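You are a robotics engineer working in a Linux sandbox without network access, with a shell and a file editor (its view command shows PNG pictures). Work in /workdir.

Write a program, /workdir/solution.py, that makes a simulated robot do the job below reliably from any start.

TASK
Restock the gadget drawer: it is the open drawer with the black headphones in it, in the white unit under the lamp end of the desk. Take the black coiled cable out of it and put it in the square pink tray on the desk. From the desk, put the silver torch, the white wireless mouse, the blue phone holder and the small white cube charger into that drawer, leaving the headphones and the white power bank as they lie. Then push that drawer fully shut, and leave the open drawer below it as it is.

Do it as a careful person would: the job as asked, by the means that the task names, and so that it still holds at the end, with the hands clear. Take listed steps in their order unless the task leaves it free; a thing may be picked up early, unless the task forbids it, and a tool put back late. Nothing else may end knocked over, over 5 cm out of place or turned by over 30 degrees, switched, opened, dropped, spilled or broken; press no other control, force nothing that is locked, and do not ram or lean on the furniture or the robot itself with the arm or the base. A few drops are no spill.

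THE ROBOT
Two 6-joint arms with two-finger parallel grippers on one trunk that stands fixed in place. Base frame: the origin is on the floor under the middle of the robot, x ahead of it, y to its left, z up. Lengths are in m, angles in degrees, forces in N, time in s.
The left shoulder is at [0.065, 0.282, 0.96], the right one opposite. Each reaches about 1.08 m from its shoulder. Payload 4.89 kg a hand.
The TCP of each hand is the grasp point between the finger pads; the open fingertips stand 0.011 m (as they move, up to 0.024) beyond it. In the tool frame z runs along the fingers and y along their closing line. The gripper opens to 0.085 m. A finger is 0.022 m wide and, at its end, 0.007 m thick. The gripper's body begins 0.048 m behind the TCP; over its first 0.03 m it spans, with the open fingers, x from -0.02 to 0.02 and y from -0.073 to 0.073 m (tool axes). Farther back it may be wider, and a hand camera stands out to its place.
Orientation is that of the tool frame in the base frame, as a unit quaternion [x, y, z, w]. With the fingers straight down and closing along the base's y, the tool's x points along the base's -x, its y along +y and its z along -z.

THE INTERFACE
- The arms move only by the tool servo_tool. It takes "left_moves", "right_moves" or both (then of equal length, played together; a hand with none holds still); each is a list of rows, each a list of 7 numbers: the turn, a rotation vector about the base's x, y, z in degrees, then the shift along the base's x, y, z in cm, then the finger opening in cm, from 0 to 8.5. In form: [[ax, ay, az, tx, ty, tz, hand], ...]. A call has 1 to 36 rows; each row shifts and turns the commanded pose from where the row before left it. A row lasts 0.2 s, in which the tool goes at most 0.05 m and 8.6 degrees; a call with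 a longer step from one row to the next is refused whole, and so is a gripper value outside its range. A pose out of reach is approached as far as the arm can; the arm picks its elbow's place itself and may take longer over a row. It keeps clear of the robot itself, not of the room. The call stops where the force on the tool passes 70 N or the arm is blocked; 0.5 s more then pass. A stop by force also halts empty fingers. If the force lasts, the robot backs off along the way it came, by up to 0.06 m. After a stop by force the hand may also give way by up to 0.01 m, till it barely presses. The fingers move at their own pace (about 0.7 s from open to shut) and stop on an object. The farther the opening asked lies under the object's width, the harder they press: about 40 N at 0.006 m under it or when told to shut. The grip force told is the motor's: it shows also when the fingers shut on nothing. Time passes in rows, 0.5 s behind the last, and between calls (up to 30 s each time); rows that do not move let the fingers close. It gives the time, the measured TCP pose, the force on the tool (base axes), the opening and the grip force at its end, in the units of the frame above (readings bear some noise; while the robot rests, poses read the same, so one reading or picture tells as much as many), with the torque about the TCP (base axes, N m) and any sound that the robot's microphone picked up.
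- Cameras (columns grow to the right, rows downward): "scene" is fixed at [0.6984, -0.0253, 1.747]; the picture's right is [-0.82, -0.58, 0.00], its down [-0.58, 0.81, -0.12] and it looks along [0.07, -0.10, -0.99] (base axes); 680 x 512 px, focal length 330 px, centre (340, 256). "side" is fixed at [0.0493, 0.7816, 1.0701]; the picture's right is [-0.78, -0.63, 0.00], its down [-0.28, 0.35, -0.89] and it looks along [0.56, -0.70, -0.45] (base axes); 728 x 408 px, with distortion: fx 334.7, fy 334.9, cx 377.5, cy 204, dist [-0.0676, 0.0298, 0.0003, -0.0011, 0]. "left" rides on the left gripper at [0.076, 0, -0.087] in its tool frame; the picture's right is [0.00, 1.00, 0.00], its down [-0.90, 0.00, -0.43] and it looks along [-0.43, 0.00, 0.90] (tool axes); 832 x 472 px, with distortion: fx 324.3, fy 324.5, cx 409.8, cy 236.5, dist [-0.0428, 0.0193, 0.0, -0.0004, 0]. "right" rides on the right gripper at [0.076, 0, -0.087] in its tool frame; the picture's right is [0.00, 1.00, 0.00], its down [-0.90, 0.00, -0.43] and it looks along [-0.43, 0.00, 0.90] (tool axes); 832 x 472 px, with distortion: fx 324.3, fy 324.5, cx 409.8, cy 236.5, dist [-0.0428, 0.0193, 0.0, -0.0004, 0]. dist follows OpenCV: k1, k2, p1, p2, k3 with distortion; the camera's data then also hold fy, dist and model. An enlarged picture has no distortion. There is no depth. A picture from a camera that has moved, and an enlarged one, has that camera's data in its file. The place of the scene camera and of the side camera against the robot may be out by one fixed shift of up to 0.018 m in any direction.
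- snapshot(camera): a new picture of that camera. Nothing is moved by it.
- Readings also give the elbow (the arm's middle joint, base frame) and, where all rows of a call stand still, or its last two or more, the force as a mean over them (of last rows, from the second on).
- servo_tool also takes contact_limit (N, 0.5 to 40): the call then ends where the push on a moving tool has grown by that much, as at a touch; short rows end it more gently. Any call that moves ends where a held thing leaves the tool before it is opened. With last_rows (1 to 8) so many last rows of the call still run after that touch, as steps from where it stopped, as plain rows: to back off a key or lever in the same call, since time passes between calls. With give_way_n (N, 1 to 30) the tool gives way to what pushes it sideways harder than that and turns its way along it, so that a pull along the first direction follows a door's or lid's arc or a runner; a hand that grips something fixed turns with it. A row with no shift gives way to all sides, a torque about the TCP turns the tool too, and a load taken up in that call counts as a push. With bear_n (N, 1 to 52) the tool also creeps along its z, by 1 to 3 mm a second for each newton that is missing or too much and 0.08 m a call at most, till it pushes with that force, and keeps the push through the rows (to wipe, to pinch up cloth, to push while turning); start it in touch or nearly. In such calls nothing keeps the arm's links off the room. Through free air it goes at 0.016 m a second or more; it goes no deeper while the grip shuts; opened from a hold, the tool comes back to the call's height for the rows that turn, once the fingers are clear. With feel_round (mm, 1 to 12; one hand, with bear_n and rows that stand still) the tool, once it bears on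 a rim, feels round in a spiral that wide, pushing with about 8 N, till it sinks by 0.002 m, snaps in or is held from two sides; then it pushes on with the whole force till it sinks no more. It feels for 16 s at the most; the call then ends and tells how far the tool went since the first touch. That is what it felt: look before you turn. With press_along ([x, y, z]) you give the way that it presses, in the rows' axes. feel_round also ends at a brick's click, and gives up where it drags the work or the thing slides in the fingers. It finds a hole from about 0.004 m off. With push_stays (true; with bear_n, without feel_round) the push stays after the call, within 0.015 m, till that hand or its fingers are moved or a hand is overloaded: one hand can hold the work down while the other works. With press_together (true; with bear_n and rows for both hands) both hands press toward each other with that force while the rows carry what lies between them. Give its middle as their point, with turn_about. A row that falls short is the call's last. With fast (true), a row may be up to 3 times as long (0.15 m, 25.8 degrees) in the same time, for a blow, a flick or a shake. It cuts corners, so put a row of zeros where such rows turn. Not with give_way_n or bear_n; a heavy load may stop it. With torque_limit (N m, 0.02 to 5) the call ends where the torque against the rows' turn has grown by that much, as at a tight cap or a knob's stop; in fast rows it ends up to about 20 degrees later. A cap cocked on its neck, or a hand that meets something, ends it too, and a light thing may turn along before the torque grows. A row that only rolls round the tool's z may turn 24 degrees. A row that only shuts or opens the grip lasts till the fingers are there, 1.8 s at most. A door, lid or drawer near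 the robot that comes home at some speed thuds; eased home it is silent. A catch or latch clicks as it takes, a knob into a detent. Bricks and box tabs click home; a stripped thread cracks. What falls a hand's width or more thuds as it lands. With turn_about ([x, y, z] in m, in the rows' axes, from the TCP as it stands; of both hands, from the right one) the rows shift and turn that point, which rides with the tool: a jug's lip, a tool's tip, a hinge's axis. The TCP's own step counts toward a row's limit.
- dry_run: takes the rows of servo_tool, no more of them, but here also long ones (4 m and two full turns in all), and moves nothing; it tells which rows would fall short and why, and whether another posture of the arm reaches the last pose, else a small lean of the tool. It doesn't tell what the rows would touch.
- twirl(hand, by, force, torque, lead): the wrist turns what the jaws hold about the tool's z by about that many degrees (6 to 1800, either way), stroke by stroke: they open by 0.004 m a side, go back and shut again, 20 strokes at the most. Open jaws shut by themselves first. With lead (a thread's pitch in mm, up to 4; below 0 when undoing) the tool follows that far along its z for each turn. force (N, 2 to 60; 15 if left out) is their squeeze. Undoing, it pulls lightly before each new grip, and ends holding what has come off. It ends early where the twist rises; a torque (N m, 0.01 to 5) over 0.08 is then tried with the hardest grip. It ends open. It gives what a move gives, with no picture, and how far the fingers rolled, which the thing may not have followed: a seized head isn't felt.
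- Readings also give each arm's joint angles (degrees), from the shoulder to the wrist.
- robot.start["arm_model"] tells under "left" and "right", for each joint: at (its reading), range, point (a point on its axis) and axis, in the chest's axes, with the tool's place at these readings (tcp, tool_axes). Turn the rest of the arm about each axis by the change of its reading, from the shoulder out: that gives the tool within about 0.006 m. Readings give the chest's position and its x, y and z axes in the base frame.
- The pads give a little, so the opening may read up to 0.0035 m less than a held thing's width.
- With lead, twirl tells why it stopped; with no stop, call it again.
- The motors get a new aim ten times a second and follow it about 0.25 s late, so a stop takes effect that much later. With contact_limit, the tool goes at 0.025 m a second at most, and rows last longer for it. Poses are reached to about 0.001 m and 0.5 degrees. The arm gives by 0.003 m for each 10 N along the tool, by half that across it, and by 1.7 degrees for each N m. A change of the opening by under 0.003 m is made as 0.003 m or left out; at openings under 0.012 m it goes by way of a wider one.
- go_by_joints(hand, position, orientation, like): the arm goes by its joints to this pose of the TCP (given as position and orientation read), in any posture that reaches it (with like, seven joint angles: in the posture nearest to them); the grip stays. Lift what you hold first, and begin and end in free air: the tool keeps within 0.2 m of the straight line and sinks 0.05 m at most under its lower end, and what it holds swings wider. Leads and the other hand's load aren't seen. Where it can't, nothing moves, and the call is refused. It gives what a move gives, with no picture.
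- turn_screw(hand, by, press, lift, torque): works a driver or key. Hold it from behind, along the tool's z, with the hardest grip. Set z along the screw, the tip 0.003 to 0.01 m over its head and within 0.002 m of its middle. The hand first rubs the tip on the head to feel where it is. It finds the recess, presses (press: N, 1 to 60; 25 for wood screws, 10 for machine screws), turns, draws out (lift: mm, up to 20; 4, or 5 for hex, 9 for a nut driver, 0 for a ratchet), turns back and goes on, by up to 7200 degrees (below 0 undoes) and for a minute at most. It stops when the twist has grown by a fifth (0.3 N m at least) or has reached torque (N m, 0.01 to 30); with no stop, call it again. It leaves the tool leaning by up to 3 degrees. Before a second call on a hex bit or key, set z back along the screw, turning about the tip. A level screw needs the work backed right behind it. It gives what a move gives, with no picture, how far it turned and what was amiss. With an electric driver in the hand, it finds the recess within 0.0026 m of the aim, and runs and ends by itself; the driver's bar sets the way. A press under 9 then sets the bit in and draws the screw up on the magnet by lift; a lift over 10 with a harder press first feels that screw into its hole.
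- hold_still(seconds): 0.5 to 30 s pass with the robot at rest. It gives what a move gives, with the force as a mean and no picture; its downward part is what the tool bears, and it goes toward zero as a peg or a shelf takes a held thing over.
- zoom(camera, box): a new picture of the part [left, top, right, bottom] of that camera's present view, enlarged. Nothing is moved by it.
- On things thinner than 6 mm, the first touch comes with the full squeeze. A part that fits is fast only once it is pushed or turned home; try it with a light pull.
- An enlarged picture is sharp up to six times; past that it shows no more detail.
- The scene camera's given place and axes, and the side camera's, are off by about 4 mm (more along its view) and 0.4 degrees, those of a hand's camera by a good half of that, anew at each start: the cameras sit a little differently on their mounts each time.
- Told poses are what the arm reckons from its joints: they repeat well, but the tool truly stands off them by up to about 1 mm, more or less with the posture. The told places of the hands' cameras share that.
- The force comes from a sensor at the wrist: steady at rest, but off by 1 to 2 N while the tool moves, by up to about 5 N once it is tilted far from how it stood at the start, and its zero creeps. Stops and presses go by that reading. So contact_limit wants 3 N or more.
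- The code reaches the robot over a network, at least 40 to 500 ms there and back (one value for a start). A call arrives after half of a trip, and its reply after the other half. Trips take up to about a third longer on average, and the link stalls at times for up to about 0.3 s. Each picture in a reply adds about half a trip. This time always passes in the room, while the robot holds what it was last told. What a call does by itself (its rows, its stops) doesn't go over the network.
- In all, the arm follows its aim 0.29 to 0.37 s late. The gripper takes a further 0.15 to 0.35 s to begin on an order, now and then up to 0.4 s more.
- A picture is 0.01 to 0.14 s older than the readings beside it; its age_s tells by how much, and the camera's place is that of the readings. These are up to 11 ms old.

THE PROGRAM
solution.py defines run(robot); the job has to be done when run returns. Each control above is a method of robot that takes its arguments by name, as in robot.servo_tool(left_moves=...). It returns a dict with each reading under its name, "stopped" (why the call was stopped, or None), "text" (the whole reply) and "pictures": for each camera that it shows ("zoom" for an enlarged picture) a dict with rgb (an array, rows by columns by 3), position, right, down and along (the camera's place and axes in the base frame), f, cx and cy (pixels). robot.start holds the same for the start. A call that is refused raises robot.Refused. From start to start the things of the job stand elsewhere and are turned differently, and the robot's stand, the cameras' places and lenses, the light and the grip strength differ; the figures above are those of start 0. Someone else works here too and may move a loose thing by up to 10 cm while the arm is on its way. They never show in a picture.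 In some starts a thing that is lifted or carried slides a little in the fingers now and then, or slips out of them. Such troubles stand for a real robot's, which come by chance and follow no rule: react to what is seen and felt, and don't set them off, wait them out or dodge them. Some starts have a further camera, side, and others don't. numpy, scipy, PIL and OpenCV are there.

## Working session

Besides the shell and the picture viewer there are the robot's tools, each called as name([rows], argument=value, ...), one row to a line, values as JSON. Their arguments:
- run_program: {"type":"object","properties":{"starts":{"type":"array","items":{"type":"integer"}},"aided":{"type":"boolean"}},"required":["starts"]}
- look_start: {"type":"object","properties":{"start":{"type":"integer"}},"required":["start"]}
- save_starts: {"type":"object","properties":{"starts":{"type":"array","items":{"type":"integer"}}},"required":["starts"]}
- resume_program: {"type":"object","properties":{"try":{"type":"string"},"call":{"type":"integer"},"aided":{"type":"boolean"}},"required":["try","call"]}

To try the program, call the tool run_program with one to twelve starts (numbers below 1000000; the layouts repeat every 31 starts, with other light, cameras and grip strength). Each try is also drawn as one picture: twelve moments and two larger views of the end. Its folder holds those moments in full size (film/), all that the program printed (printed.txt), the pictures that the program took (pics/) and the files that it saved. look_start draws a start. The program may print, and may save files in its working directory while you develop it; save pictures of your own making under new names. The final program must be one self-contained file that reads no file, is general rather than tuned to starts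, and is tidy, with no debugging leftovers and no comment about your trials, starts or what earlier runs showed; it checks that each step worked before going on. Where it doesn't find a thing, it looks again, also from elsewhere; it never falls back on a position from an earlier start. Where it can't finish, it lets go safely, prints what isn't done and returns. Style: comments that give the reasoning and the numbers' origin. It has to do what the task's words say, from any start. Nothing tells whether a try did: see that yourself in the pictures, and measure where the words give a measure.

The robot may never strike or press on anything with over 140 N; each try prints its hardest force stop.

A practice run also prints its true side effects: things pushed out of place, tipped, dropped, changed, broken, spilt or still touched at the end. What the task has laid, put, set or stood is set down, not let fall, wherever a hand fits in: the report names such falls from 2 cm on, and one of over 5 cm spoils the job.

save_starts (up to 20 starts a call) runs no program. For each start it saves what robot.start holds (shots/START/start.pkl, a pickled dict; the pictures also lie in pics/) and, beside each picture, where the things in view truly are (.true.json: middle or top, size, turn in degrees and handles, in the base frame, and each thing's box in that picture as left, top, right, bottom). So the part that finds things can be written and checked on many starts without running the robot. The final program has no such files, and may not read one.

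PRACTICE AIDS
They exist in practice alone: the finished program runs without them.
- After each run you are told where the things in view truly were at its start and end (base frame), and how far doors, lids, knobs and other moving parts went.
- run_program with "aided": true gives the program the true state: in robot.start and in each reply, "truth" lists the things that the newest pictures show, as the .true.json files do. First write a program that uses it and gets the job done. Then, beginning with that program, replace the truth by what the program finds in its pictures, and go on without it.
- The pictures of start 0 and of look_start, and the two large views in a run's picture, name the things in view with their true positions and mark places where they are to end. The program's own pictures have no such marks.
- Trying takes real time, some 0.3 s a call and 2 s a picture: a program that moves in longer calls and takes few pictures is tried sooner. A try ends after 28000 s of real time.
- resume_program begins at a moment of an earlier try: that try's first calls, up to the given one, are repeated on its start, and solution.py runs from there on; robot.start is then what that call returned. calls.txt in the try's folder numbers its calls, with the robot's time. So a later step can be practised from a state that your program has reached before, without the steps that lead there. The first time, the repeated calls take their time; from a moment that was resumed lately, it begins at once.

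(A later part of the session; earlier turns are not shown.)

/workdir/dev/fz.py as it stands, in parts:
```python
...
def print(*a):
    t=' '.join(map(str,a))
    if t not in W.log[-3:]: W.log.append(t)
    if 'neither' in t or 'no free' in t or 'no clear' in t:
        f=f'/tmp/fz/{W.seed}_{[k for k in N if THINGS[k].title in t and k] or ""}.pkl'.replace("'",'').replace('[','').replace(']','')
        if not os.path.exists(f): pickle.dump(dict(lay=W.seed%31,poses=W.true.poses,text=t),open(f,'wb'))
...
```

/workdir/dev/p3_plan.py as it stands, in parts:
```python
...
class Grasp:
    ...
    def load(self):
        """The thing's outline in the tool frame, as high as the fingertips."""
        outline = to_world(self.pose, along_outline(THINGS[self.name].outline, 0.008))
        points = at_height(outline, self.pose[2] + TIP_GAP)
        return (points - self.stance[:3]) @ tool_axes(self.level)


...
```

```bash
cd /workdir; grep -nE "^(8[0-9]|9[0-2]|11[0-9]) " runs/022_start82/servo.txt | cut -c1-200; sed -n 76,92p runs/022_start82/calls.txt | cut -c1-200; ls runs/022_start82/pics | sed -n 1,40p | tr '\n' ' '; cat dev/fz.py
```

```text
42:81 152.3 left [0.7971, 0.0382, 0.8796] F [0.0, 0.6, 0.1] w 0.0851 0.1 ask 8.5 rows 1 
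43:83 155.3 left [0.8235, 0.0423, 0.8267] F [0.2, 0.7, -0.2] w 0.0543 0.1 ask 5.4 rows 4 
44:85 159.9 left [0.8234, 0.0297, 0.7754] F [0.8, 0.3, 1.2] w 0.0543 0.6 ask 5.4 rows 18 stopped in row 17 (left hand): the force on the tool changed by as muc
45:86 161.7 left [0.8231, 0.03, 0.8439] F [0.0, 0.5, 0.3] w 0.0543 0.0 ask 5.4 rows 5 
46:88 165.0 left [0.7373, 0.3004, 1.0201] F [-0.7, -0.7, 0.8] w 0.0851 0.1 ask 8.5 rows 11 
47:91 168.3 left [0.7371, 0.079, 1.02] F [-1.6, 0.4, -0.3] w 0.0851 0.1 ask 8.5 rows 8 
54:110 204.2 left [0.8087, 0.0556, 0.8811] F [0.3, 1.3, 0.1] w 0.0851 0.1 ask 8.5 rows 18 
55:112 207.2 left [0.8074, 0.0428, 0.8264] F [-0.6, 0.4, 0.2] w 0.0543 0.0 ask 5.4 rows 4 
56:114 211.7 left [0.8078, 0.0283, 0.7756] F [0.0, 0.2, 2.0] w 0.0543 1.1 ask 5.4 rows 18 stopped in row 17 (left hand): the force on the tool changed by as muc
57:115 213.5 left [0.8073, 0.0284, 0.8435] F [0.4, 0.4, 0.2] w 0.0543 0.1 ask 5.4 rows 5 
58:117 216.8 left [0.7365, 0.3002, 1.0202] F [-0.1, 0.1, 0.4] w 0.0851 0.1 ask 8.5 rows 11 
76 145.4 s snapshot
77 148.9 s servo_tool
78 149.1 s snapshot
79 150.6 s servo_tool
80 150.9 s dry_run
81 152.3 s servo_tool
82 152.5 s snapshot
83 155.3 s servo_tool
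84 155.5 s snapshot
85 159.9 s servo_tool
86 161.7 s servo_tool
87 162.0 s dry_run
88 165.0 s servo_tool
89 165.2 s snapshot
90 165.7 s dry_run
91 168.3 s servo_tool
92 168.5 s snapshot
000_left.json 000_left.png 000_right.json 000_right.png 000_scene.json 000_scene.png 000_side.json 000_side.png 002_left.json 002_left.png 004_left.json 004_left.png 011_left.json 011_left.png 014_left.json 014_left.png 018_left.json 018_left.png 024_right.json 024_right.png 028_right.json 028_right.png 032_right.json 032_right.png 039_left.json 039_left.png 042_left.json 042_left.png 046_left.json 046_left.png 049_left.json 049_left.png 058_left.json 058_left.png 065_left.json 065_left.png 072_right.json 072_right.png 075_right.json 075_right.png """stand-in robot: kinematics only, truth-based eyes; finds logic / planner traps"""
import sys,time,traceback,builtins; sys.path.insert(0,'/workdir/dev')
exec(open('/workdir/dev/t_plan.py').read().split("def play")[0])
V=False
class FakeView:
    def __init__(s,arm):
        st=arm.stance; A=tool_axes(st); s.position=st[:3]+A@Camera.MOUNT; s.axes=Camera.AXES@A.T
    def sees(s,p):
        r=(p[:3]-s.position)@s.axes.T
        if r[2]<.02 or abs(r[0]/r[2])>1.25 or abs(r[1]/r[2])>.72: return False
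        if p[2]<.7 and s.position[2]>DESK_Z:       # hidden by the desk
            x=p[:2]+(s.position[:2]-p[:2])*(DESK_Z-p[2])/(s.position[2]-p[2])
            if to_local(W.true.desk,x)[0]>0: return False
        return True
    def hide(s,*a): pass
class World:
    class Refused(Exception): pass
    def __init__(s,seed,slip,move):
        global W; W=s
        s.seed=seed; s.rng=np.random.default_rng(seed); lay=seed%31
        job=make(lay); s.true=job.room; s.start=dict(job.link.robot.start); s.state={k:v for k,v in s.start.items() if k not in('pictures',)}
        s.arms={a.name:a for a in job.arms}; s.joblink=job.link
        s.cmd={n:(Rotation.from_quat(s.start[n+'_orientation']),np.array(s.start[n+'_position'])) for n in s.arms}
        s.width={n:.085 for n in s.arms}; s.held={n:None for n in s.arms}; s.slip,s.move=slip,move; s.log=[]; s.n=0; s.shut=False; s.pushing=False
        if seed>=31:
            for n in GADGETS+(CABLE,): s.scatter(n,.07 if n!=CABLE else .03,180)
    def free(s,name,p,edge=.004):
        w=s.true.heights(name); o=along_outline(THINGS[name].outline,.006); pts=to_world(p,np.vstack([o,o*.5]))
        if p[2]<.7:
            x,y=to_local(s.true.drawer,pts).T
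            if x.min()<0 or abs(y).max()>.15: return False
        elif to_local(s.true.desk,p)[0]<.015: return False
        return w.clearance(at_height(pts,p[2]+.002)).min()>=edge
    def scatter(s,name,r,turn,p0=None,edge=.012,least=0.):
        p0=s.true.poses[name] if p0 is None else p0
        for k in range(400):
            a=s.rng.uniform(0,360); p=p0+np.r_[turned([s.rng.uniform(least,r+k*.0003),0],a),0,s.rng.uniform(-1,1)*(turn+k/2)]
            p[2]=s.true.floor_at(p)
            if s.free(name,p,edge): s.true.poses[name]=p; return True
        return False
    def stance(s,n):
        R,p=s.cmd[n]; return np.r_[p,Rotation.from_matrix(R.as_matrix()@FINGERS_DOWN).as_euler('ZYX',degrees=True)*[1,-1,1]]
    def reachable(s,n,st):
        a=s.arms[n]; inward=np.r_[a.shoulder-st[:3],0,0,0]; inward/=np.linalg.norm(inward)
        return np.isfinite(a.posture(np.array([st,st+.004*inward,st-.01*inward,raised(st,.01),raised(st,-.01)]))[0]).any()
    def dry_run(s,**a):
        return dict(text='ok')
    def snapshot(s,camera): return {}
    def servo_tool(s,contact_limit=None,**a):
        (k,rows),=a.items(); n=k.split('_')[0]; s.n+=1; stopped=None; text=''
        if len(rows)>36: raise s.Refused('rows')
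        for r in rows:
            if np.linalg.norm(r[:3])>8.6 or np.linalg.norm(r[3:6])>5 or not 0<=r[6]<=8.5: raise s.Refused(f'row {r}')
        world=s.true.heights(CABLE if not s.held[n] else None); bumped=False; low=cv2.erode(world.height,np.ones((3,3)))
        for r in rows:
            old=s.cmd[n]; s.cmd[n]=(Rotation.from_rotvec(r[:3],degrees=True)*old[0],old[1]+np.array(r[3:6])/100); st=s.stance(n)
            if not s.pushing and not s.reachable(n,st): s.cmd[n]=old; text='out of reach'; s.log.append(f'REACH {n} {st.round(3)}'); break
            ask=r[6]/100; h=s.held[n]
            if h:
                p=h.pose_at(st); over=to_local(s.true.desk,p)[0]>0 and p[2]>.7; p_=p.copy(); p_[2]=DESK_Z if over else DRAWER_Z
                o=along_outline(THINGS[h.name].outline,.006); top=max(s.true.floor_at(p_),world.height[world.cells(to_world(p,o*.97))].max())
                if p[2]<top-.0005 and r[5]<0:
                    s.cmd[n]=(s.cmd[n][0],s.cmd[n][1]+[0,0,min(top-p[2],-r[5]/100)]); stopped='touch'
                    if contact_limit is None: s.log.append(f'HARD TOUCH {h.name}')
                    break
                if ask>h.width+.001:
                    s.held[n]=None; p[2]=top; s.true.poses[h.name]=p
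                    if top>s.true.floor_at(p_)+.003: s.log.append(f'LAID ON SOMETHING {h.name}')
                    s.width[n]=ask
                elif contact_limit is None and s.rng.random()<s.slip/30:
                    s.held[n]=None; s.width[n]=ask; x,y=to_local(s.true.drawer,p)
                    if over or (x>0 and abs(y)<.15): s.scatter(h.name,.03,60,p_,.002); s.log.append(f'slip {h.name} {s.true.poses.get(h.name,p).round(3)}')
                    else: s.log.append(f'slip FLOOR {h.name}')
                    stopped='left the tool'; break
                continue
            if ask<s.width[n]-.002 and len(rows)==1:
                for name in (CABLE,)+GADGETS:
                    p=s.true.poses.get(name)
                    if p is None or st[2]-p[2]>.045: continue
                    for hold in THINGS[name].holds:
                        if np.linalg.norm(to_world(p,hold.point[:2])-st[:2])<.016 and abs(wrap(st[3]-p[3]-hold.turn,180))<12 and ask<hold.width<s.width[n] and not s.held[n]:
                            s.held[n]=Grasp(name,s.true.poses.pop(name),st,hold.width,0,0); s.width[n]=hold.width
                if s.held[n]: continue
            s.width[n]=ask
            if s.pushing:
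                shut=to_local(s.true.drawer,s.true.desk)[0]+OVERHANG
                if contact_limit and to_local(s.true.drawer,st)[0]>shut-.025: s.shut=True; stopped='touch'; break
            elif not bumped and not any('slip' in l for l in s.log[-1:]):
                pts=st[:3]+hand_balls(ask)[:,:3]@tool_axes(st).T
                hit=low[world.cells(pts)]>pts[:,2]+.001
                if hit.any():
                    if contact_limit: s.cmd[n]=old; stopped='touch'; break
                    s.log.append(f'BUMP {n} {st.round(3)} open {ask:.3f} at {pts[hit][0].round(3)} top {low[world.cells(pts)][hit][0]:.3f} balls {np.flatnonzero(hit)}'); bumped=True
        for m in s.arms:
            if m==n:
                R,p=s.cmd[m]; R=Rotation.from_rotvec(s.rng.normal(0,.15,3),degrees=True)*R; p=p+s.rng.normal(0,.0003,3)
                s.state[m+'_position']=p.tolist(); s.state[m+'_orientation']=R.as_quat().tolist(); s.cmd[m]=(R,p)
            s.state[m+'_gripper_width']=s.width[m]; s.state[m+'_gripper_force']=30. if s.held[m] else 0.
        return dict(s.state,stopped=stopped,text=text)
def noisy(p): return p+np.r_[W.rng.normal(0,.0008,2),0,W.rng.normal(0,.5)]
def look(self,arm):
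    name=sys._getframe(1).f_locals.get('name')
    if name in W.true.poses and W.true.poses[name][2]>.7 and not W.true.is_home(name) and W.rng.random()<W.move:
        W.scatter(name,.09,25,least=.04); W.log.append(f'moved {name} {W.true.poses[name].round(3)}')
    return FakeView(arm)
def seen(name,views,near,r):
    p=W.true.poses.get(name)
    return p is not None and any(v.sees(p) for v in views) and np.linalg.norm(p[:3]-near[:3])<r
def fit_near(name,views,pose): return (noisy(W.true.poses[name]),.8) if seen(name,views,pose,.015) else (pose,.1)
def ff(self,views): self.room.drawer,self.room.desk=noisy(W.true.drawer)*[1,1,1,.3],W.true.desk+np.r_[W.rng.normal(0,.002,2),0,0]; self.room.desk[3]=self.room.drawer[3]; return True
def survey(self,views,names,z):
    frame,xr,yr=self.room.surface(z)
    leads=[]
    for n in names:
        p=W.true.poses.get(n)
        if p is not None and abs(p[2]-frame[2])<.01 and any(v.sees(p) for v in views):
            x,y=to_local(frame,p)
            if xr[0]<x<xr[1] and yr[0]<y<yr[1]:
                if n in BYSTANDERS or W.rng.random()<.8: self.note(n,noisy(p),.8)
                else: leads.append((n,noisy(p)))
    return leads
Eyes.look=look; Eyes.find_furniture=ff; Eyes.survey=survey; Eyes.drawer_gap=lambda s,v:0. if W.shut else .05
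Eyes.find_near=lambda s,name,v,pose:(noisy(W.true.poses[name]),.8) if seen(name,[v],pose,.13) else (None,0.)
Eyes.fit_at=lambda s,name,v,pose:(*fit_near(name,[v],pose),float(v.sees(pose)))
Eyes.update_held=lambda s,h,st,v:s.refresh(v)
Eyes.mark_clutter=lambda s,v:setattr(s.room,'clutter',W.true.clutter)
Eyes.survey_drawer=lambda s,views,names:s.survey(views,[n for n in IN_DRAWER if n in names],DRAWER_Z)
_sd=Job.shut_drawer
def sd(self): W.pushing=True; _sd(self)
Job.shut_drawer=sd
def print(*a):
    t=' '.join(map(str,a))
    if t not in W.log[-3:]: W.log.append(t)
    if 'neither' in t or 'no free' in t or 'no clear' in t:
        f=f'/tmp/fz/{W.seed}_{[k for k in N if THINGS[k].title in t and k] or ""}.pkl'.replace("'",'').replace('[','').replace(']','')
        if not os.path.exists(f): pickle.dump(dict(lay=W.seed%31,poses=W.true.poses,text=t),open(f,'wb'))
import os; os.makedirs('/tmp/fz',exist_ok=True)
def plain(l): return l[:4] in ('slip','move','The ') or 'slipped' in l or 'not close' in l
if __name__=='__main__':
    a,b,slip,move=int(sys.argv[1]),int(sys.argv[2]),float(sys.argv[3]),float(sys.argv[4]); good=0
    for seed in range(a,b):
        w=World(seed,slip,move); p0={k:v.copy() for k,v in w.true.poses.items()}; t=time.process_time()
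        try: run(w)
        except Exception: w.log.append('CRASH '+traceback.format_exc())
        ok=w.shut and all(w.true.is_home(n) for n in (CABLE,)+GADGETS); good+=ok
        odd=[l for l in w.log if not plain(l)]
        if not ok or odd or b-a==1 or w.log[-1][:3]!='The':
            builtins.print(seed,'OK' if ok else 'FAIL',w.n,'calls %.0fs'%(time.process_time()-t)); [builtins.print('     ',l[:1500 if 'CRASH' in l else 190]) for k,l in enumerate(w.log) if b-a==1 or not plain(l) or not all(map(plain,w.log[k+1:k+3])) and l[:4] in('slip','move')]
            builtins.print('      left:',{n:(w.true.poses[n]-np.r_[w.true.desk[:2],0,0]).round(3).tolist() for n in (CABLE,)+GADGETS if n in w.true.poses and not w.true.is_home(n)},'desk',w.true.desk[:2],flush=True)
    builtins.print('good',good,'of',b-a,'cpu',round(time.process_time()))
```

```bash
cd /workdir; cat dev/t_plan.py
```

```text
import sys,time; sys.path.insert(0,'/workdir/dev')
import pickle, numpy; numpy.set_printoptions(suppress=True,linewidth=200)
for f in ('p1_core','p2a','p2b','p2c','p3_plan','p4_job'): exec(open(f'/workdir/dev/{f}.py').read())
from u import truth, off
N={CABLE:'coiled cable',TORCH:'torch',MOUSE:'white wireless mouse',HOLDER:'blue phone holder',CHARGER:'small white charger',TRAY:'pink tray',MUG:'mug',BOTTLE:'water bottle'}
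def make(s,o=None):
    class R: start=pickle.load(open(f'/workdir/shots/{s}/start.pkl','rb'))
    job=Job(R); room=job.room
    T=truth(s); o0=off(s); o=o0 if o is None else o; o4=np.r_[o,0]
    room.drawer=np.array([.34,.25,DRAWER_Z,0])+o4; room.desk=np.array([.74,.25,DESK_Z,0])+o4
    for k,n in N.items():
        t=T.get(n) or {'centre':np.array(truth(0)[n]['centre'])+o0,'yaw':-90}
        room.poses[k]=np.array([*(t['centre']+o-o0)[:2],DRAWER_Z if k==CABLE else DESK_Z,t['yaw']+(90 if k==TRAY else 0)])
    room.poses[HEADPHONES]=np.array([.70,.25,DRAWER_Z,0])+o4; room.poses[POWER_BANK]=np.array([.47,.17,DRAWER_Z,3])+o4
    w=HeightMap()
    w.add(np.array([.87,.19,0,-20])+o4,rectangle(-.07,.07,-.012,.012),DESK_Z+.03)
    w.add(np.array([.84,.33,0,8])+o4,rectangle(-.04,.04,-.04,.04),DESK_Z+.03)
    w.add(np.array([1.085,-.45,0,0])+o4,rectangle(-.04,.04,-.06,.06),DESK_Z+.03)
    w.add(np.array([1.02,0,0,0])+o4,rectangle(0,.4,-.35,.2),DESK_Z+.004)
    room.clutter=w.height>DESK_Z+.01
    return job
def play(job,tag):
    room=job.room
    for name in (CABLE,)+GADGETS:
        for hop in range(3):
            try: arm,g=job.plan(name)
            except Stuck as e: print(tag,'FAIL',e,room.poses[name].round(3)); room.poses.pop(name); break
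            p0=room.poses.pop(name); world=room.heights(); tg=job.targets(arm,name,world); c=placings(arm,g,tg,world); t=tg[0][c.argmin()]
            r=route(arm,room,world,raised(g.stance,.05),raised(g.stances_for(t),.055),g)
            print(tag,'%-8s%s cost %.1f grasp %.1f'%(name,arm.name[0],g.cost+c.min(),g.cost),g.stance[3:].round(),'open %.3f w %.3f'%(g.opening,g.width),'->',(t-np.r_[room.drawer[:2]-[.34,.25],0,0]).round(3),'NOROUTE' if r is None else 'top %.2f'%max(p[2] for p in r))
            room.poses[name]=t; room.set_down.add(name)
            if arm.name=='left': break
if __name__=='__main__':
  for s in (map(int,sys.argv[1:]) if sys.argv[1:] else range(31)): play(make(s),s)
  import resource; print('peak MB',resource.getrusage(0).ru_maxrss//1024,'cpu',time.process_time())
```

```bash
cd /workdir; cat dev/p2b.py | sed -n 1,178p; grep -h " take " runs/0{17,18,19,20,21,22}_*/trace.txt | awk '{for(i=1;i<=NF;i++) if($i=="cost") print int($(i+1)), $4}' | sort -n | uniq -c | tr '\n' ';'
```

```text
# ----------------------------------------------------------------------------------------------
# How things look. Places are measured on the things. The weights of what speaks for a thing add
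# up to about 1, and are largest for what nothing else in the room has; a negative weight marks
# what it must not show. The part that sifts best comes first.
# ----------------------------------------------------------------------------------------------
def line(corners, spacing):
    """Points along a line of (x, y, height) corners."""
    corners = np.array(corners, float)
    length = np.r_[0, np.cumsum(np.linalg.norm(np.diff(corners, axis=0), axis=1))]
    at = np.linspace(0, length[-1], 2 + int(length[-1] / spacing))
    return np.stack([np.interp(at, length, column) for column in corners.T], -1)


def dots_round(outline, spacing, height):
    return at_height(along_outline(outline, spacing), height)


def both_sides(points):
    return np.vstack([points, np.array(points) * [1, -1, 1]])


def loop(corners):
    return [np.vstack([corners, corners[:1]])]


def flanks(left):
    """The two sides of a thing, from the left one listed from back to front."""
    return np.split(mirrored(left), 2)


def upright(low, high):
    return [(0, low), (0, high)]


def round_bar(radius, axis):
    return [(radius * (1 - np.cos(a)), axis + radius * np.sin(a)) for a in np.radians([-35, 0, 35])]


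@dataclass
class Looks:
    """How a thing appears."""
    parts: list
    hint: tuple               # (map, side of a square, least mean): where it is worth seeking
    least: float              # likeness from which it counts as seen: half that of a clear view
    period: float = 360.0     # it looks the same after this turn


CABLE_PLUGS = (loop(rectangle(0.031, 0.055, 0.0055, 0.0175))
               + loop(rectangle(0.031, 0.055, -0.0165, -0.0085)))
TORCH_BODY = flanks([(-0.078, 0.0148), (0.020, 0.0148)])
TORCH_HEAD = flanks([(0.024, 0.015), (0.044, 0.022), (0.078, 0.022)])
TORCH_RIBS = [[(x, -0.011), (x, 0.011)] for x in (0.048, 0.053, 0.059, 0.064)]
TORCH_GROOVES = both_sides([(x, y, z) for x in (0.050, 0.056, 0.062)
                            for y, z in [(0.004, 0.044), (0.012, 0.041)]])
TORCH_SHADOW = both_sides(line([(-0.075, 0.017, 0.016), (0.02, 0.017, 0.02)], 0.02))
TORCH_BACK = [(-0.075, 0, 0.030), (-0.045, 0, 0.031), (-0.015, 0, 0.033), (0.024, 0, 0.036),
              (0.038, 0, 0.041)]
MOUSE_BASE = mirrored([[-0.053, 0.006], [-0.048, 0.018], [-0.042, 0.024], [-0.030, 0.030],
                       [-0.015, 0.032], [0.006, 0.030], [0.030, 0.029], [0.042, 0.026],
                       [0.050, 0.019], [0.053, 0.008]])
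MOUSE_SIDE_SEAMS = both_sides(np.vstack([
    line([(-0.034, 0.0255, 0.020), (-0.018, 0.0285, 0.023), (0.007, 0.026, 0.022)], 0.008),
    line([(-0.043, 0.003, 0.022), (-0.041, 0.010, 0.022), (-0.030, 0.020, 0.026)], 0.008),
    line([(0.013, 0.0225, 0.024), (0.036, 0.022, 0.018)], 0.008)]))
MOUSE_KEY_SEAMS = both_sides(line([(-0.005, 0.001, 0.034), (0.0, 0.0045, 0.034),
                                   (0.018, 0.0065, 0.030), (0.036, 0.0055, 0.022)], 0.008))
MOUSE_WHEEL_SLOT = [(0.004, 0, 0.034), (0.010, 0, 0.032), (0.023, 0, 0.030), (0.032, 0, 0.026),
                    (0.040, 0, 0.021), (0.048, 0, 0.016)]
MOUSE_SHELL = both_sides(line([(-0.034, 0.005, 0.030), (-0.018, 0.010, 0.034),
                               (0.0, 0.014, 0.031), (0.040, 0.014, 0.019)], 0.01))
CHARGER_BODY = loop(rectangle(-0.008, 0.022, -0.014, 0.014))
CHARGER_TOP = grid([-0.002, 0.016], [-0.008, 0.008], [0.026])
CUPS_OUTSIDE = flanks([(-0.085, 0.081), (-0.025, 0.083)])
CUPS_INSIDE = [side[::-1] for side in flanks([(-0.085, 0.050), (-0.025, 0.051)])]
CUPS_ENDS = [[(-0.092, 0.072), (-0.092, 0.054)], [(-0.092, -0.054), (-0.092, -0.072)]]
HEADBAND = both_sides([(0.0, 0.074, 0.036), (0.045, 0.052, 0.036), (0.07, 0.015, 0.036)])

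LOOKS = {
    CABLE: Looks([
        Rim(loop(circle(COIL_X, 0, COIL_OUTER, 32)), upright(0.003, 0.011), "darker", 0.3, 0.007),
        Rim(loop(circle(COIL_X, 0, COIL_INNER, 32)[::-1]), upright(0.003, 0.011), "darker", 0.25,
            0.007),
        Rim(CABLE_PLUGS, upright(0.002, 0.008), "darker", 0.3, 0.006),
        Marks(at_height(circle(COIL_X, 0, 0.030, 8), 0.008), "dark", 0.1),
        Marks(grid([0.037, 0.049], [0.0115, -0.0125], [0.006]), "dark", 0.15)],
        ("dark", 0.04, 0.06), 0.33),
    # Silver on a glaring desk may be the brighter or the darker. The grooves round the torch's
    # head show in any light, and unlike its black button however it has rolled.
    TORCH: Looks([
        Rim(TORCH_BODY, round_bar(0.0148, 0.0175), "edge", 0.15, 0.008),
        Rim(TORCH_HEAD, round_bar(0.02, 0.022), "edge", 0.25, 0.008),
        Rim(TORCH_HEAD, round_bar(0.02, 0.022), "brighter", 0.15, 0.008),
        Rim([[(-0.081, 0.008), (-0.081, -0.008)]], upright(0.004, 0.027), "edge", 0.15),
        Rim([[(0.080, -0.01), (0.080, 0.01)]], upright(0.004, 0.043), "edge", 0.1),
        Rim(TORCH_RIBS, [(0, 0.042)], "edge", 0.15, 0.007),
        Marks(TORCH_GROOVES, "groove", 0.3),
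        Marks(TORCH_SHADOW, "glow", -0.15),
        Rim(loop(rectangle(-0.003, 0.016, -0.001, 0.010)), [(0, 0.035)], "darker", 0.1),
        Marks(grid([0.002, 0.011], [0.002, 0.007], [0.035]), "dark", 0.1),
        Marks(TORCH_BACK, "tint", -0.5),
        Marks(TORCH_BACK, "dark", -0.2)],
        ("busy", 0.04, 0.1), 0.34),
    # White on white, the mouse is known by the dark seams of its shell.
    MOUSE: Looks([
        Rim(loop(MOUSE_BASE), [(0, 0.004), (0, 0.010), (0.006, 0.022)], "brighter", 0.2, 0.007),
        Marks(MOUSE_SIDE_SEAMS, "seam", 0.4),
        Marks(MOUSE_KEY_SEAMS, "seam", 0.25),
        Marks(MOUSE_WHEEL_SLOT, "seam", 0.25),
        Marks(MOUSE_SHELL, "seam", -0.6),
        Marks(MOUSE_SHELL, "dark", -1.0),
        Marks(MOUSE_SHELL[::3], "tint", -0.6)],
        ("seam", 0.04, 0.08), 0.36),
    HOLDER: Looks([
        Rim(loop(THINGS[HOLDER].outline), upright(0, 0.023), "cooler", 0.7),
        Marks(grid([-0.018, 0, 0.018], [-0.012, 0.012], [0.012]), "blue", 0.3)],
        ("blue", 0.02, 0.4), 0.3, 180),
    # In a shadow the charger's sides are as dull as the desk, but its plain top still stands out.
    # Its two prongs glint and the gap between them does not. Prongs that point away are hidden
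    # behind the bright body, so brightness there speaks for them too.
    CHARGER: Looks([
        Marks(grid([-0.004, 0.018], [-0.010, 0.010], [0.026]), "glow", 0.14),
        Rim(CHARGER_BODY, upright(0.002, 0.024), "edge", 0.38, 0.003),
        Marks(grid([-0.015, -0.019], [-0.0063, 0.0063], [0.014]), "busy", 0.14),
        Marks(grid([-0.015, -0.018, -0.021], [-0.0063, 0.0063], [0.014]), "glint", 0.31),
        Marks(grid([-0.015, -0.018, -0.021], [0], [0.014]), "glint", -0.3),
        Marks(grid([-0.013, -0.017], [0], [0.013]), "glow", 0.035),
        Rim(CHARGER_BODY, upright(0.002, 0.024), "brighter", 0.1, 0.003),
        Rim(CHARGER_BODY, [(0, 0.025)], "brighter", 0.12, 0.003),
        Marks(dots_round(rectangle(-0.013, 0.027, -0.019, 0.019), 0.012, 0.012), "glow", -0.15),
        Marks(grid([0.001, 0.007, 0.013], [-0.006, 0, 0.006], [0.026]), "busy", -0.07),
        Marks(CHARGER_TOP, "tint", -0.5),
        Marks(CHARGER_TOP, "dark", -0.5),
        Marks(CHARGER_TOP, "seam", -0.2)],
        ("busy", 0.05, 0.05), 0.38),
    TRAY: Looks([
        Rim(loop(THINGS[TRAY].outline), [(0.004, 0), (0, TRAY_HEIGHT)], "warmer", 0.8, 0.008),
        Marks(dots_round(THINGS[TRAY].outline * 0.85, 0.04, 0.015), "pink", 0.2)],
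        ("pink", 0.11, 0.5), 0.4, 180),
    # The power bank is a plain bright slab with a shadow all round.
    POWER_BANK: Looks([
        Rim(loop(THINGS[POWER_BANK].outline), upright(0.003, 0.013), "brighter", 0.5, 0.007),
        Marks(dots_round(rectangle(-0.072, 0.072, -0.036, 0.036), 0.012, 0.006), "glow", -0.4),
        Marks(dots_round(rectangle(-0.065, 0.065, -0.029, 0.029), 0.02, 0.015), "glow", 0.2),
        Marks(grid([-0.03, 0, 0.03], [-0.02, 0.02], [0.016]), "busy", -0.3)],
        ("seen", 0.09, 0.3), 0.4, 180),
    HEADPHONES: Looks([
        Rim(CUPS_OUTSIDE, upright(0.02, 0.055), "darker", 0.25, 0.01),
        Rim(CUPS_INSIDE, upright(0.015, 0.06), "darker", 0.25, 0.01),
        Rim(CUPS_ENDS, round_bar(0.036, 0.036), "darker", 0.15),
        Marks(both_sides(grid([-0.075, -0.035], [0.066], [0.04])), "dark", 0.2),
        Marks(HEADBAND, "dark", 0.2),
        Marks(grid([-0.07, -0.03], [-0.02, 0.02], [0.03]), "dark", -0.4)],
        ("dark", 0.16, 0.12), 0.4),
    # These two are round, and only ever seen from the robot's side. The bottle is clear but for
    # its green label, whose lower edge tells where it stands.
    MUG: Looks([
        Rim([circle(0, 0, 0.039)[3:14]], [(0.008, 0), (0, 0.095)], "warmer", 0.6),
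        Marks(grid([-0.03], [-0.015, 0.015], [0.01, 0.045, 0.08]), "rose", 0.4)],
        ("rose", 0.05, 0.5), 0.4, 1),
    BOTTLE: Looks([
        Marks(at_height(circle(0, 0, 0.032, 24)[8:17], 0.072), "green", 1.0),
        Marks(at_height(circle(0, 0, 0.032, 24)[9:16], 0.056), "green", -0.5)],
        ("green", 0.08, 0.01), 0.3, 1),
}

# The furniture is whiter and cooler than the brown floor beside it. The drawer shows by the tops
# of its side walls, which end at its front, and by that front's top on both sides of the notch.
WALL_TOP = [(0, WALL_Z - DRAWER_Z)]
DRAWER_LOOKS = [
    part for change in ("brighter", "cooler") for part in (
        Rim(flanks([(0.02, OUTER_HALF), (0.26, OUTER_HALF)]), WALL_TOP, change, 0.3, 0.02),
        Rim(flanks([(-0.07, OUTER_HALF), (-0.01, OUTER_HALF)]), WALL_TOP, change, -0.15, 0.015),
        Rim([[(0, 0.15), (0, 0.08)], [(0, -0.08), (0, -0.15)]], [(0, 0.138)], change, 0.2, 0.01))]
DESK_LOOKS = [Rim([[(0, -0.25), (0, -0.6)]], upright(-0.03, 0), change, 0.5, 0.01)
              for change in ("brighter", "cooler")]
FRONT_FOOT_LOOKS = [Rim([[(0, 0.13), (0, -0.13)]], [(0, -0.007)], "brighter", 1.0)]
     21 0 cable;     38 0 charger;     42 0 holder;     52 0 mouse;     77 0 torch;     20 1 cable;      3 1 charger;      5 1 mouse;      9 1 torch;      5 2 cable;      7 2 charger;      1 2 holder;      5 2 mouse;      1 2 torch;      4 3 charger;      3 3 mouse;      1 4 holder;      2 4 mouse;      2 4 torch;      2 5 charger;      1 5 holder;      2 5 mouse;      1 5 torch;      2 6 charger;      2 7 charger;      1 8 torch;      1 9 mouse;      1 10 holder;      1 11 charger;      1 14 charger;      1 17 charger;
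```

```bash
cd /workdir; python3 - <<'E'
from PIL import Image
import glob
fs=['runs/022_start82/pics/'+f for f in ('113_left.png','241_left.png','223_left.png','259_left.png')]
import os
print([os.path.exists(f) for f in fs]); print(sorted(os.listdir('runs/022_start82/pics'))[::2][20:])
E
```

```text
[False, False, False, True]
['083_right.json', '090_right.json', '096_left.json', '099_left.json', '103_left.json', '105_left.json', '111_left.json', '114_left.json', '118_left.json', '124_right.json', '128_right.json', '131_right.json', '137_left.json', '139_left.json', '145_left.json', '148_left.json', '152_left.json', '157_right.json', '161_right.json', '164_right.json', '170_left.json', '174_left.json', '177_left.json', '180_left.json', '186_right.json', '189_right.json', '192_right.json', '198_left.json', '201_left.json', '205_left.json', '208_left.json', '211_left.json', '216_right.json', '220_right.json', '223_right.json', '229_left.json', '232_left.json', '235_left.json', '238_left.json', '244_right.json', '247_right.json', '250_right.json', '256_left.json', '259_left.json', '261_left.json', '269_left.json', '276_left.json', '279_left.json', '281_left.json', '289_left.json', '295_left.json', '298_left.json', '300_left.json', '308_left.json', '314_left.json', '318_left.json', '321_left.json', '324_left.json', '327_left.json', '332_right.json', '335_right.json', '339_right.json', '344_left.json', '347_left.json', '350_left.json', '356_right.json', '359_right.json', '362_right.json', '365_right.json', '370_left.json', '374_left.json', '377_left.json', '382_right.json', '385_right.json', '388_right.json', '391_right.json']
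```

```bash
cd /workdir; python3 - <<'E'
import json,glob
t=json.load(open(sorted(glob.glob('shots/0/pics/*scene*.true.json')+glob.glob('shots/0/*scene*.true.json'))[0]))
t=t['things'] if isinstance(t,dict) and 'things' in t else t
for x in t:
    print(str(x)[:260])
E
python3 - <<'E'
from PIL import Image
im=Image.new('RGB',(1664,944))
for k,f in enumerate(['148_left','279_left','300_left','261_left']):
    im.paste(Image.open(f'/workdir/runs/022_start82/pics/{f}.png'),((k%2)*832,(k//2)*472))
im.save('/workdir/v/a.png')
E
```

```text
{'name': 'coiled cable', 'centre': [0.413, 0.305, 0.294], 'size': [0.112, 0.069, 0.014], 'yaw': -104.0, 'tilt': 0, 'foot_top_z': [0.287, 0.301], 'box': [337, 386, 364, 413]}
{'name': 'pink tray', 'top': [0.875, -0.07, 0.737], 'size': [0.122, 0.142], 'yaw': -90.0}
{'name': 'torch', 'centre': [0.834, -0.46, 0.756], 'size': [0.167, 0.044, 0.044], 'yaw': 18.0, 'tilt': 0, 'foot_top_z': [0.734, 0.778], 'handles': [[0.812, -0.468, 0.752]], 'box': [359, 142, 412, 169]}
{'name': 'inside of the left unit middle drawer', 'top': [0.625, 0.25, 0.287], 'size': [0.286, 0.53], 'yaw': -90.0}
{'name': 'white wireless mouse', 'centre': [0.976, -0.226, 0.751], 'size': [0.107, 0.063, 0.035], 'yaw': 101.0, 'tilt': 0, 'foot_top_z': [0.734, 0.769], 'box': [292, 176, 318, 209]}
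{'name': 'blue phone holder', 'centre': [0.863, 0.039, 0.745], 'size': [0.059, 0.046, 0.023], 'yaw': 4.0, 'tilt': 0, 'foot_top_z': [0.734, 0.757], 'box': [273, 272, 294, 291]}
{'name': 'small white charger', 'centre': [0.949, 0.114, 0.747], 'size': [0.045, 0.028, 0.026], 'yaw': 153.0, 'tilt': 0, 'foot_top_z': [0.734, 0.76], 'box': [239, 278, 253, 294]}
{'name': 'left unit middle drawer', 'centre': [0.608, 0.25, 0.331], 'handles': [[0.348, 0.25, 0.4]], 'moves': 'slides', 'axis': [-1.0, 0.0, 0.0], 'now': 0.41, 'shut_open': [0.0, 0.42], 'box': [265, 311, 398, 447]}
{'name': 'sticky notes', 'centre': [0.84, 0.33, 0.739], 'size': [0.076, 0.076, 0.01], 'yaw': -82.0, 'tilt': 0, 'foot_top_z': [0.734, 0.744], 'box': [213, 349, 249, 385]}
{'name': 'lid', 'centre': [0.99, 0.36, 0.944], 'size': [0.032, 0.032, 0.013], 'yaw': -90.0, 'tilt': 0, 'foot_top_z': [0.937, 0.95], 'box': [136, 351, 152, 365]}
{'name': 'marker pen', 'centre': [0.87, 0.19, 0.743], 'size': [0.135, 0.02, 0.018], 'yaw': -20.0, 'tilt': 0, 'foot_top_z': [0.734, 0.752], 'box': [237, 302, 266, 343]}
{'name': 'water bottle', 'centre': [0.99, 0.36, 0.84], 'size': [0.064, 0.064, 0.213], 'yaw': -90.0, 'tilt': 0, 'foot_top_z': [0.734, 0.947], 'box': [145, 334, 195, 366]}
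{'name': 'pink tray', 'centre': [0.875, -0.07, 0.749], 'size': [0.13, 0.15, 0.03], 'yaw': -90.0, 'tilt': 0, 'foot_top_z': [0.734, 0.764], 'box': [269, 219, 333, 281]}
{'name': 'mug', 'centre': [1.05, 0.25, 0.781], 'size': [0.116, 0.078, 0.095], 'yaw': 50.0, 'tilt': 0, 'foot_top_z': [0.734, 0.829], 'handles': [[1.085, 0.291, 0.789]], 'box': [162, 287, 210, 317]}
```

View /workdir/v/a.png

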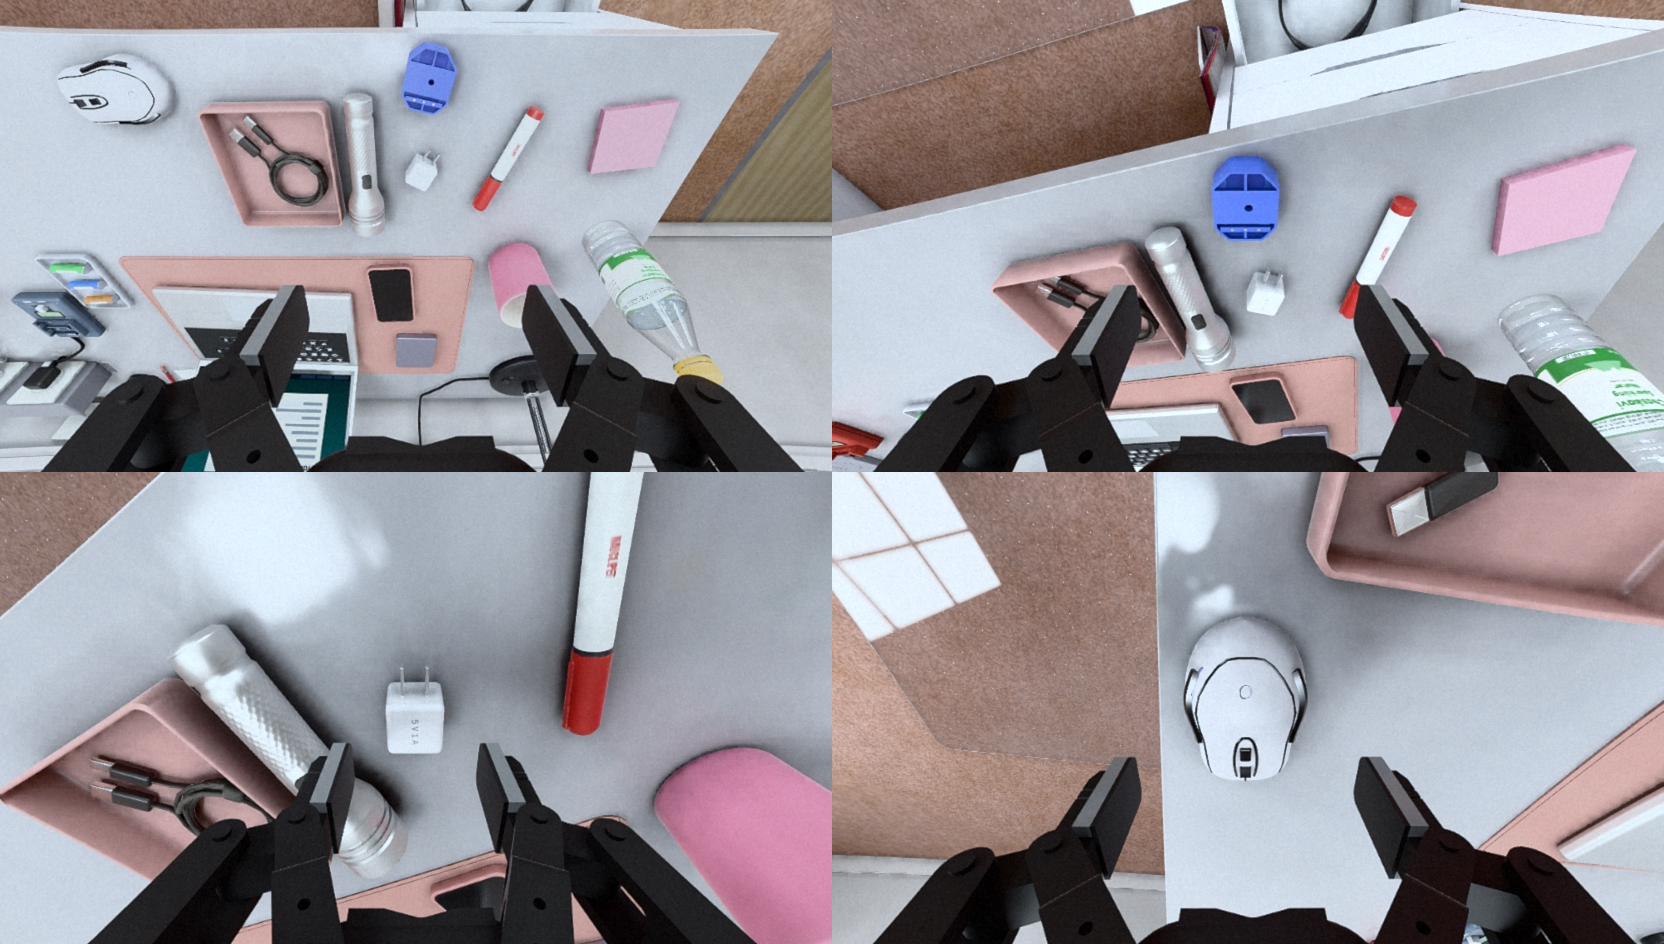

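```bash
cd /workdir; export OMP_NUM_THREADS=1; mkdir -p dev/bak2; cp dev/p1_core.py dev/p2?.py dev/p3_plan.py dev/p4_job.py dev/bak2/; cat dev/ed.py; (python3 dev/t_plan.py > /tmp/plan_before.txt 2>&1 &) ; nproc; sleep 100; tail -3 /tmp/plan_before.txt
```

```text
import os; os.chdir('/workdir/dev')
def sub(p,a,b):
    s=open(p).read(); assert s.count(a)==1,(p,a,s.count(a)); open(p,'w').write(s.replace(a,b))
def between(p,a,b,new):
    s=open(p).read(); i=s.index(a); j=s.index(b,i) if b else len(s); open(p,'w').write(s[:i]+new+s[j:])
1
30 charger r cost 7.7 grasp 7.2 [31. 14.  0.] open 0.039 w 0.028 -> [  0.82    0.04    0.734 140.   ] top 0.82
30 charger l cost 1.3 grasp 0.0 [320.   0.   0.] open 0.052 w 0.028 -> [  0.572   0.184   0.287 180.   ] top 0.81
peak MB 170 cpu 88.419956743
```

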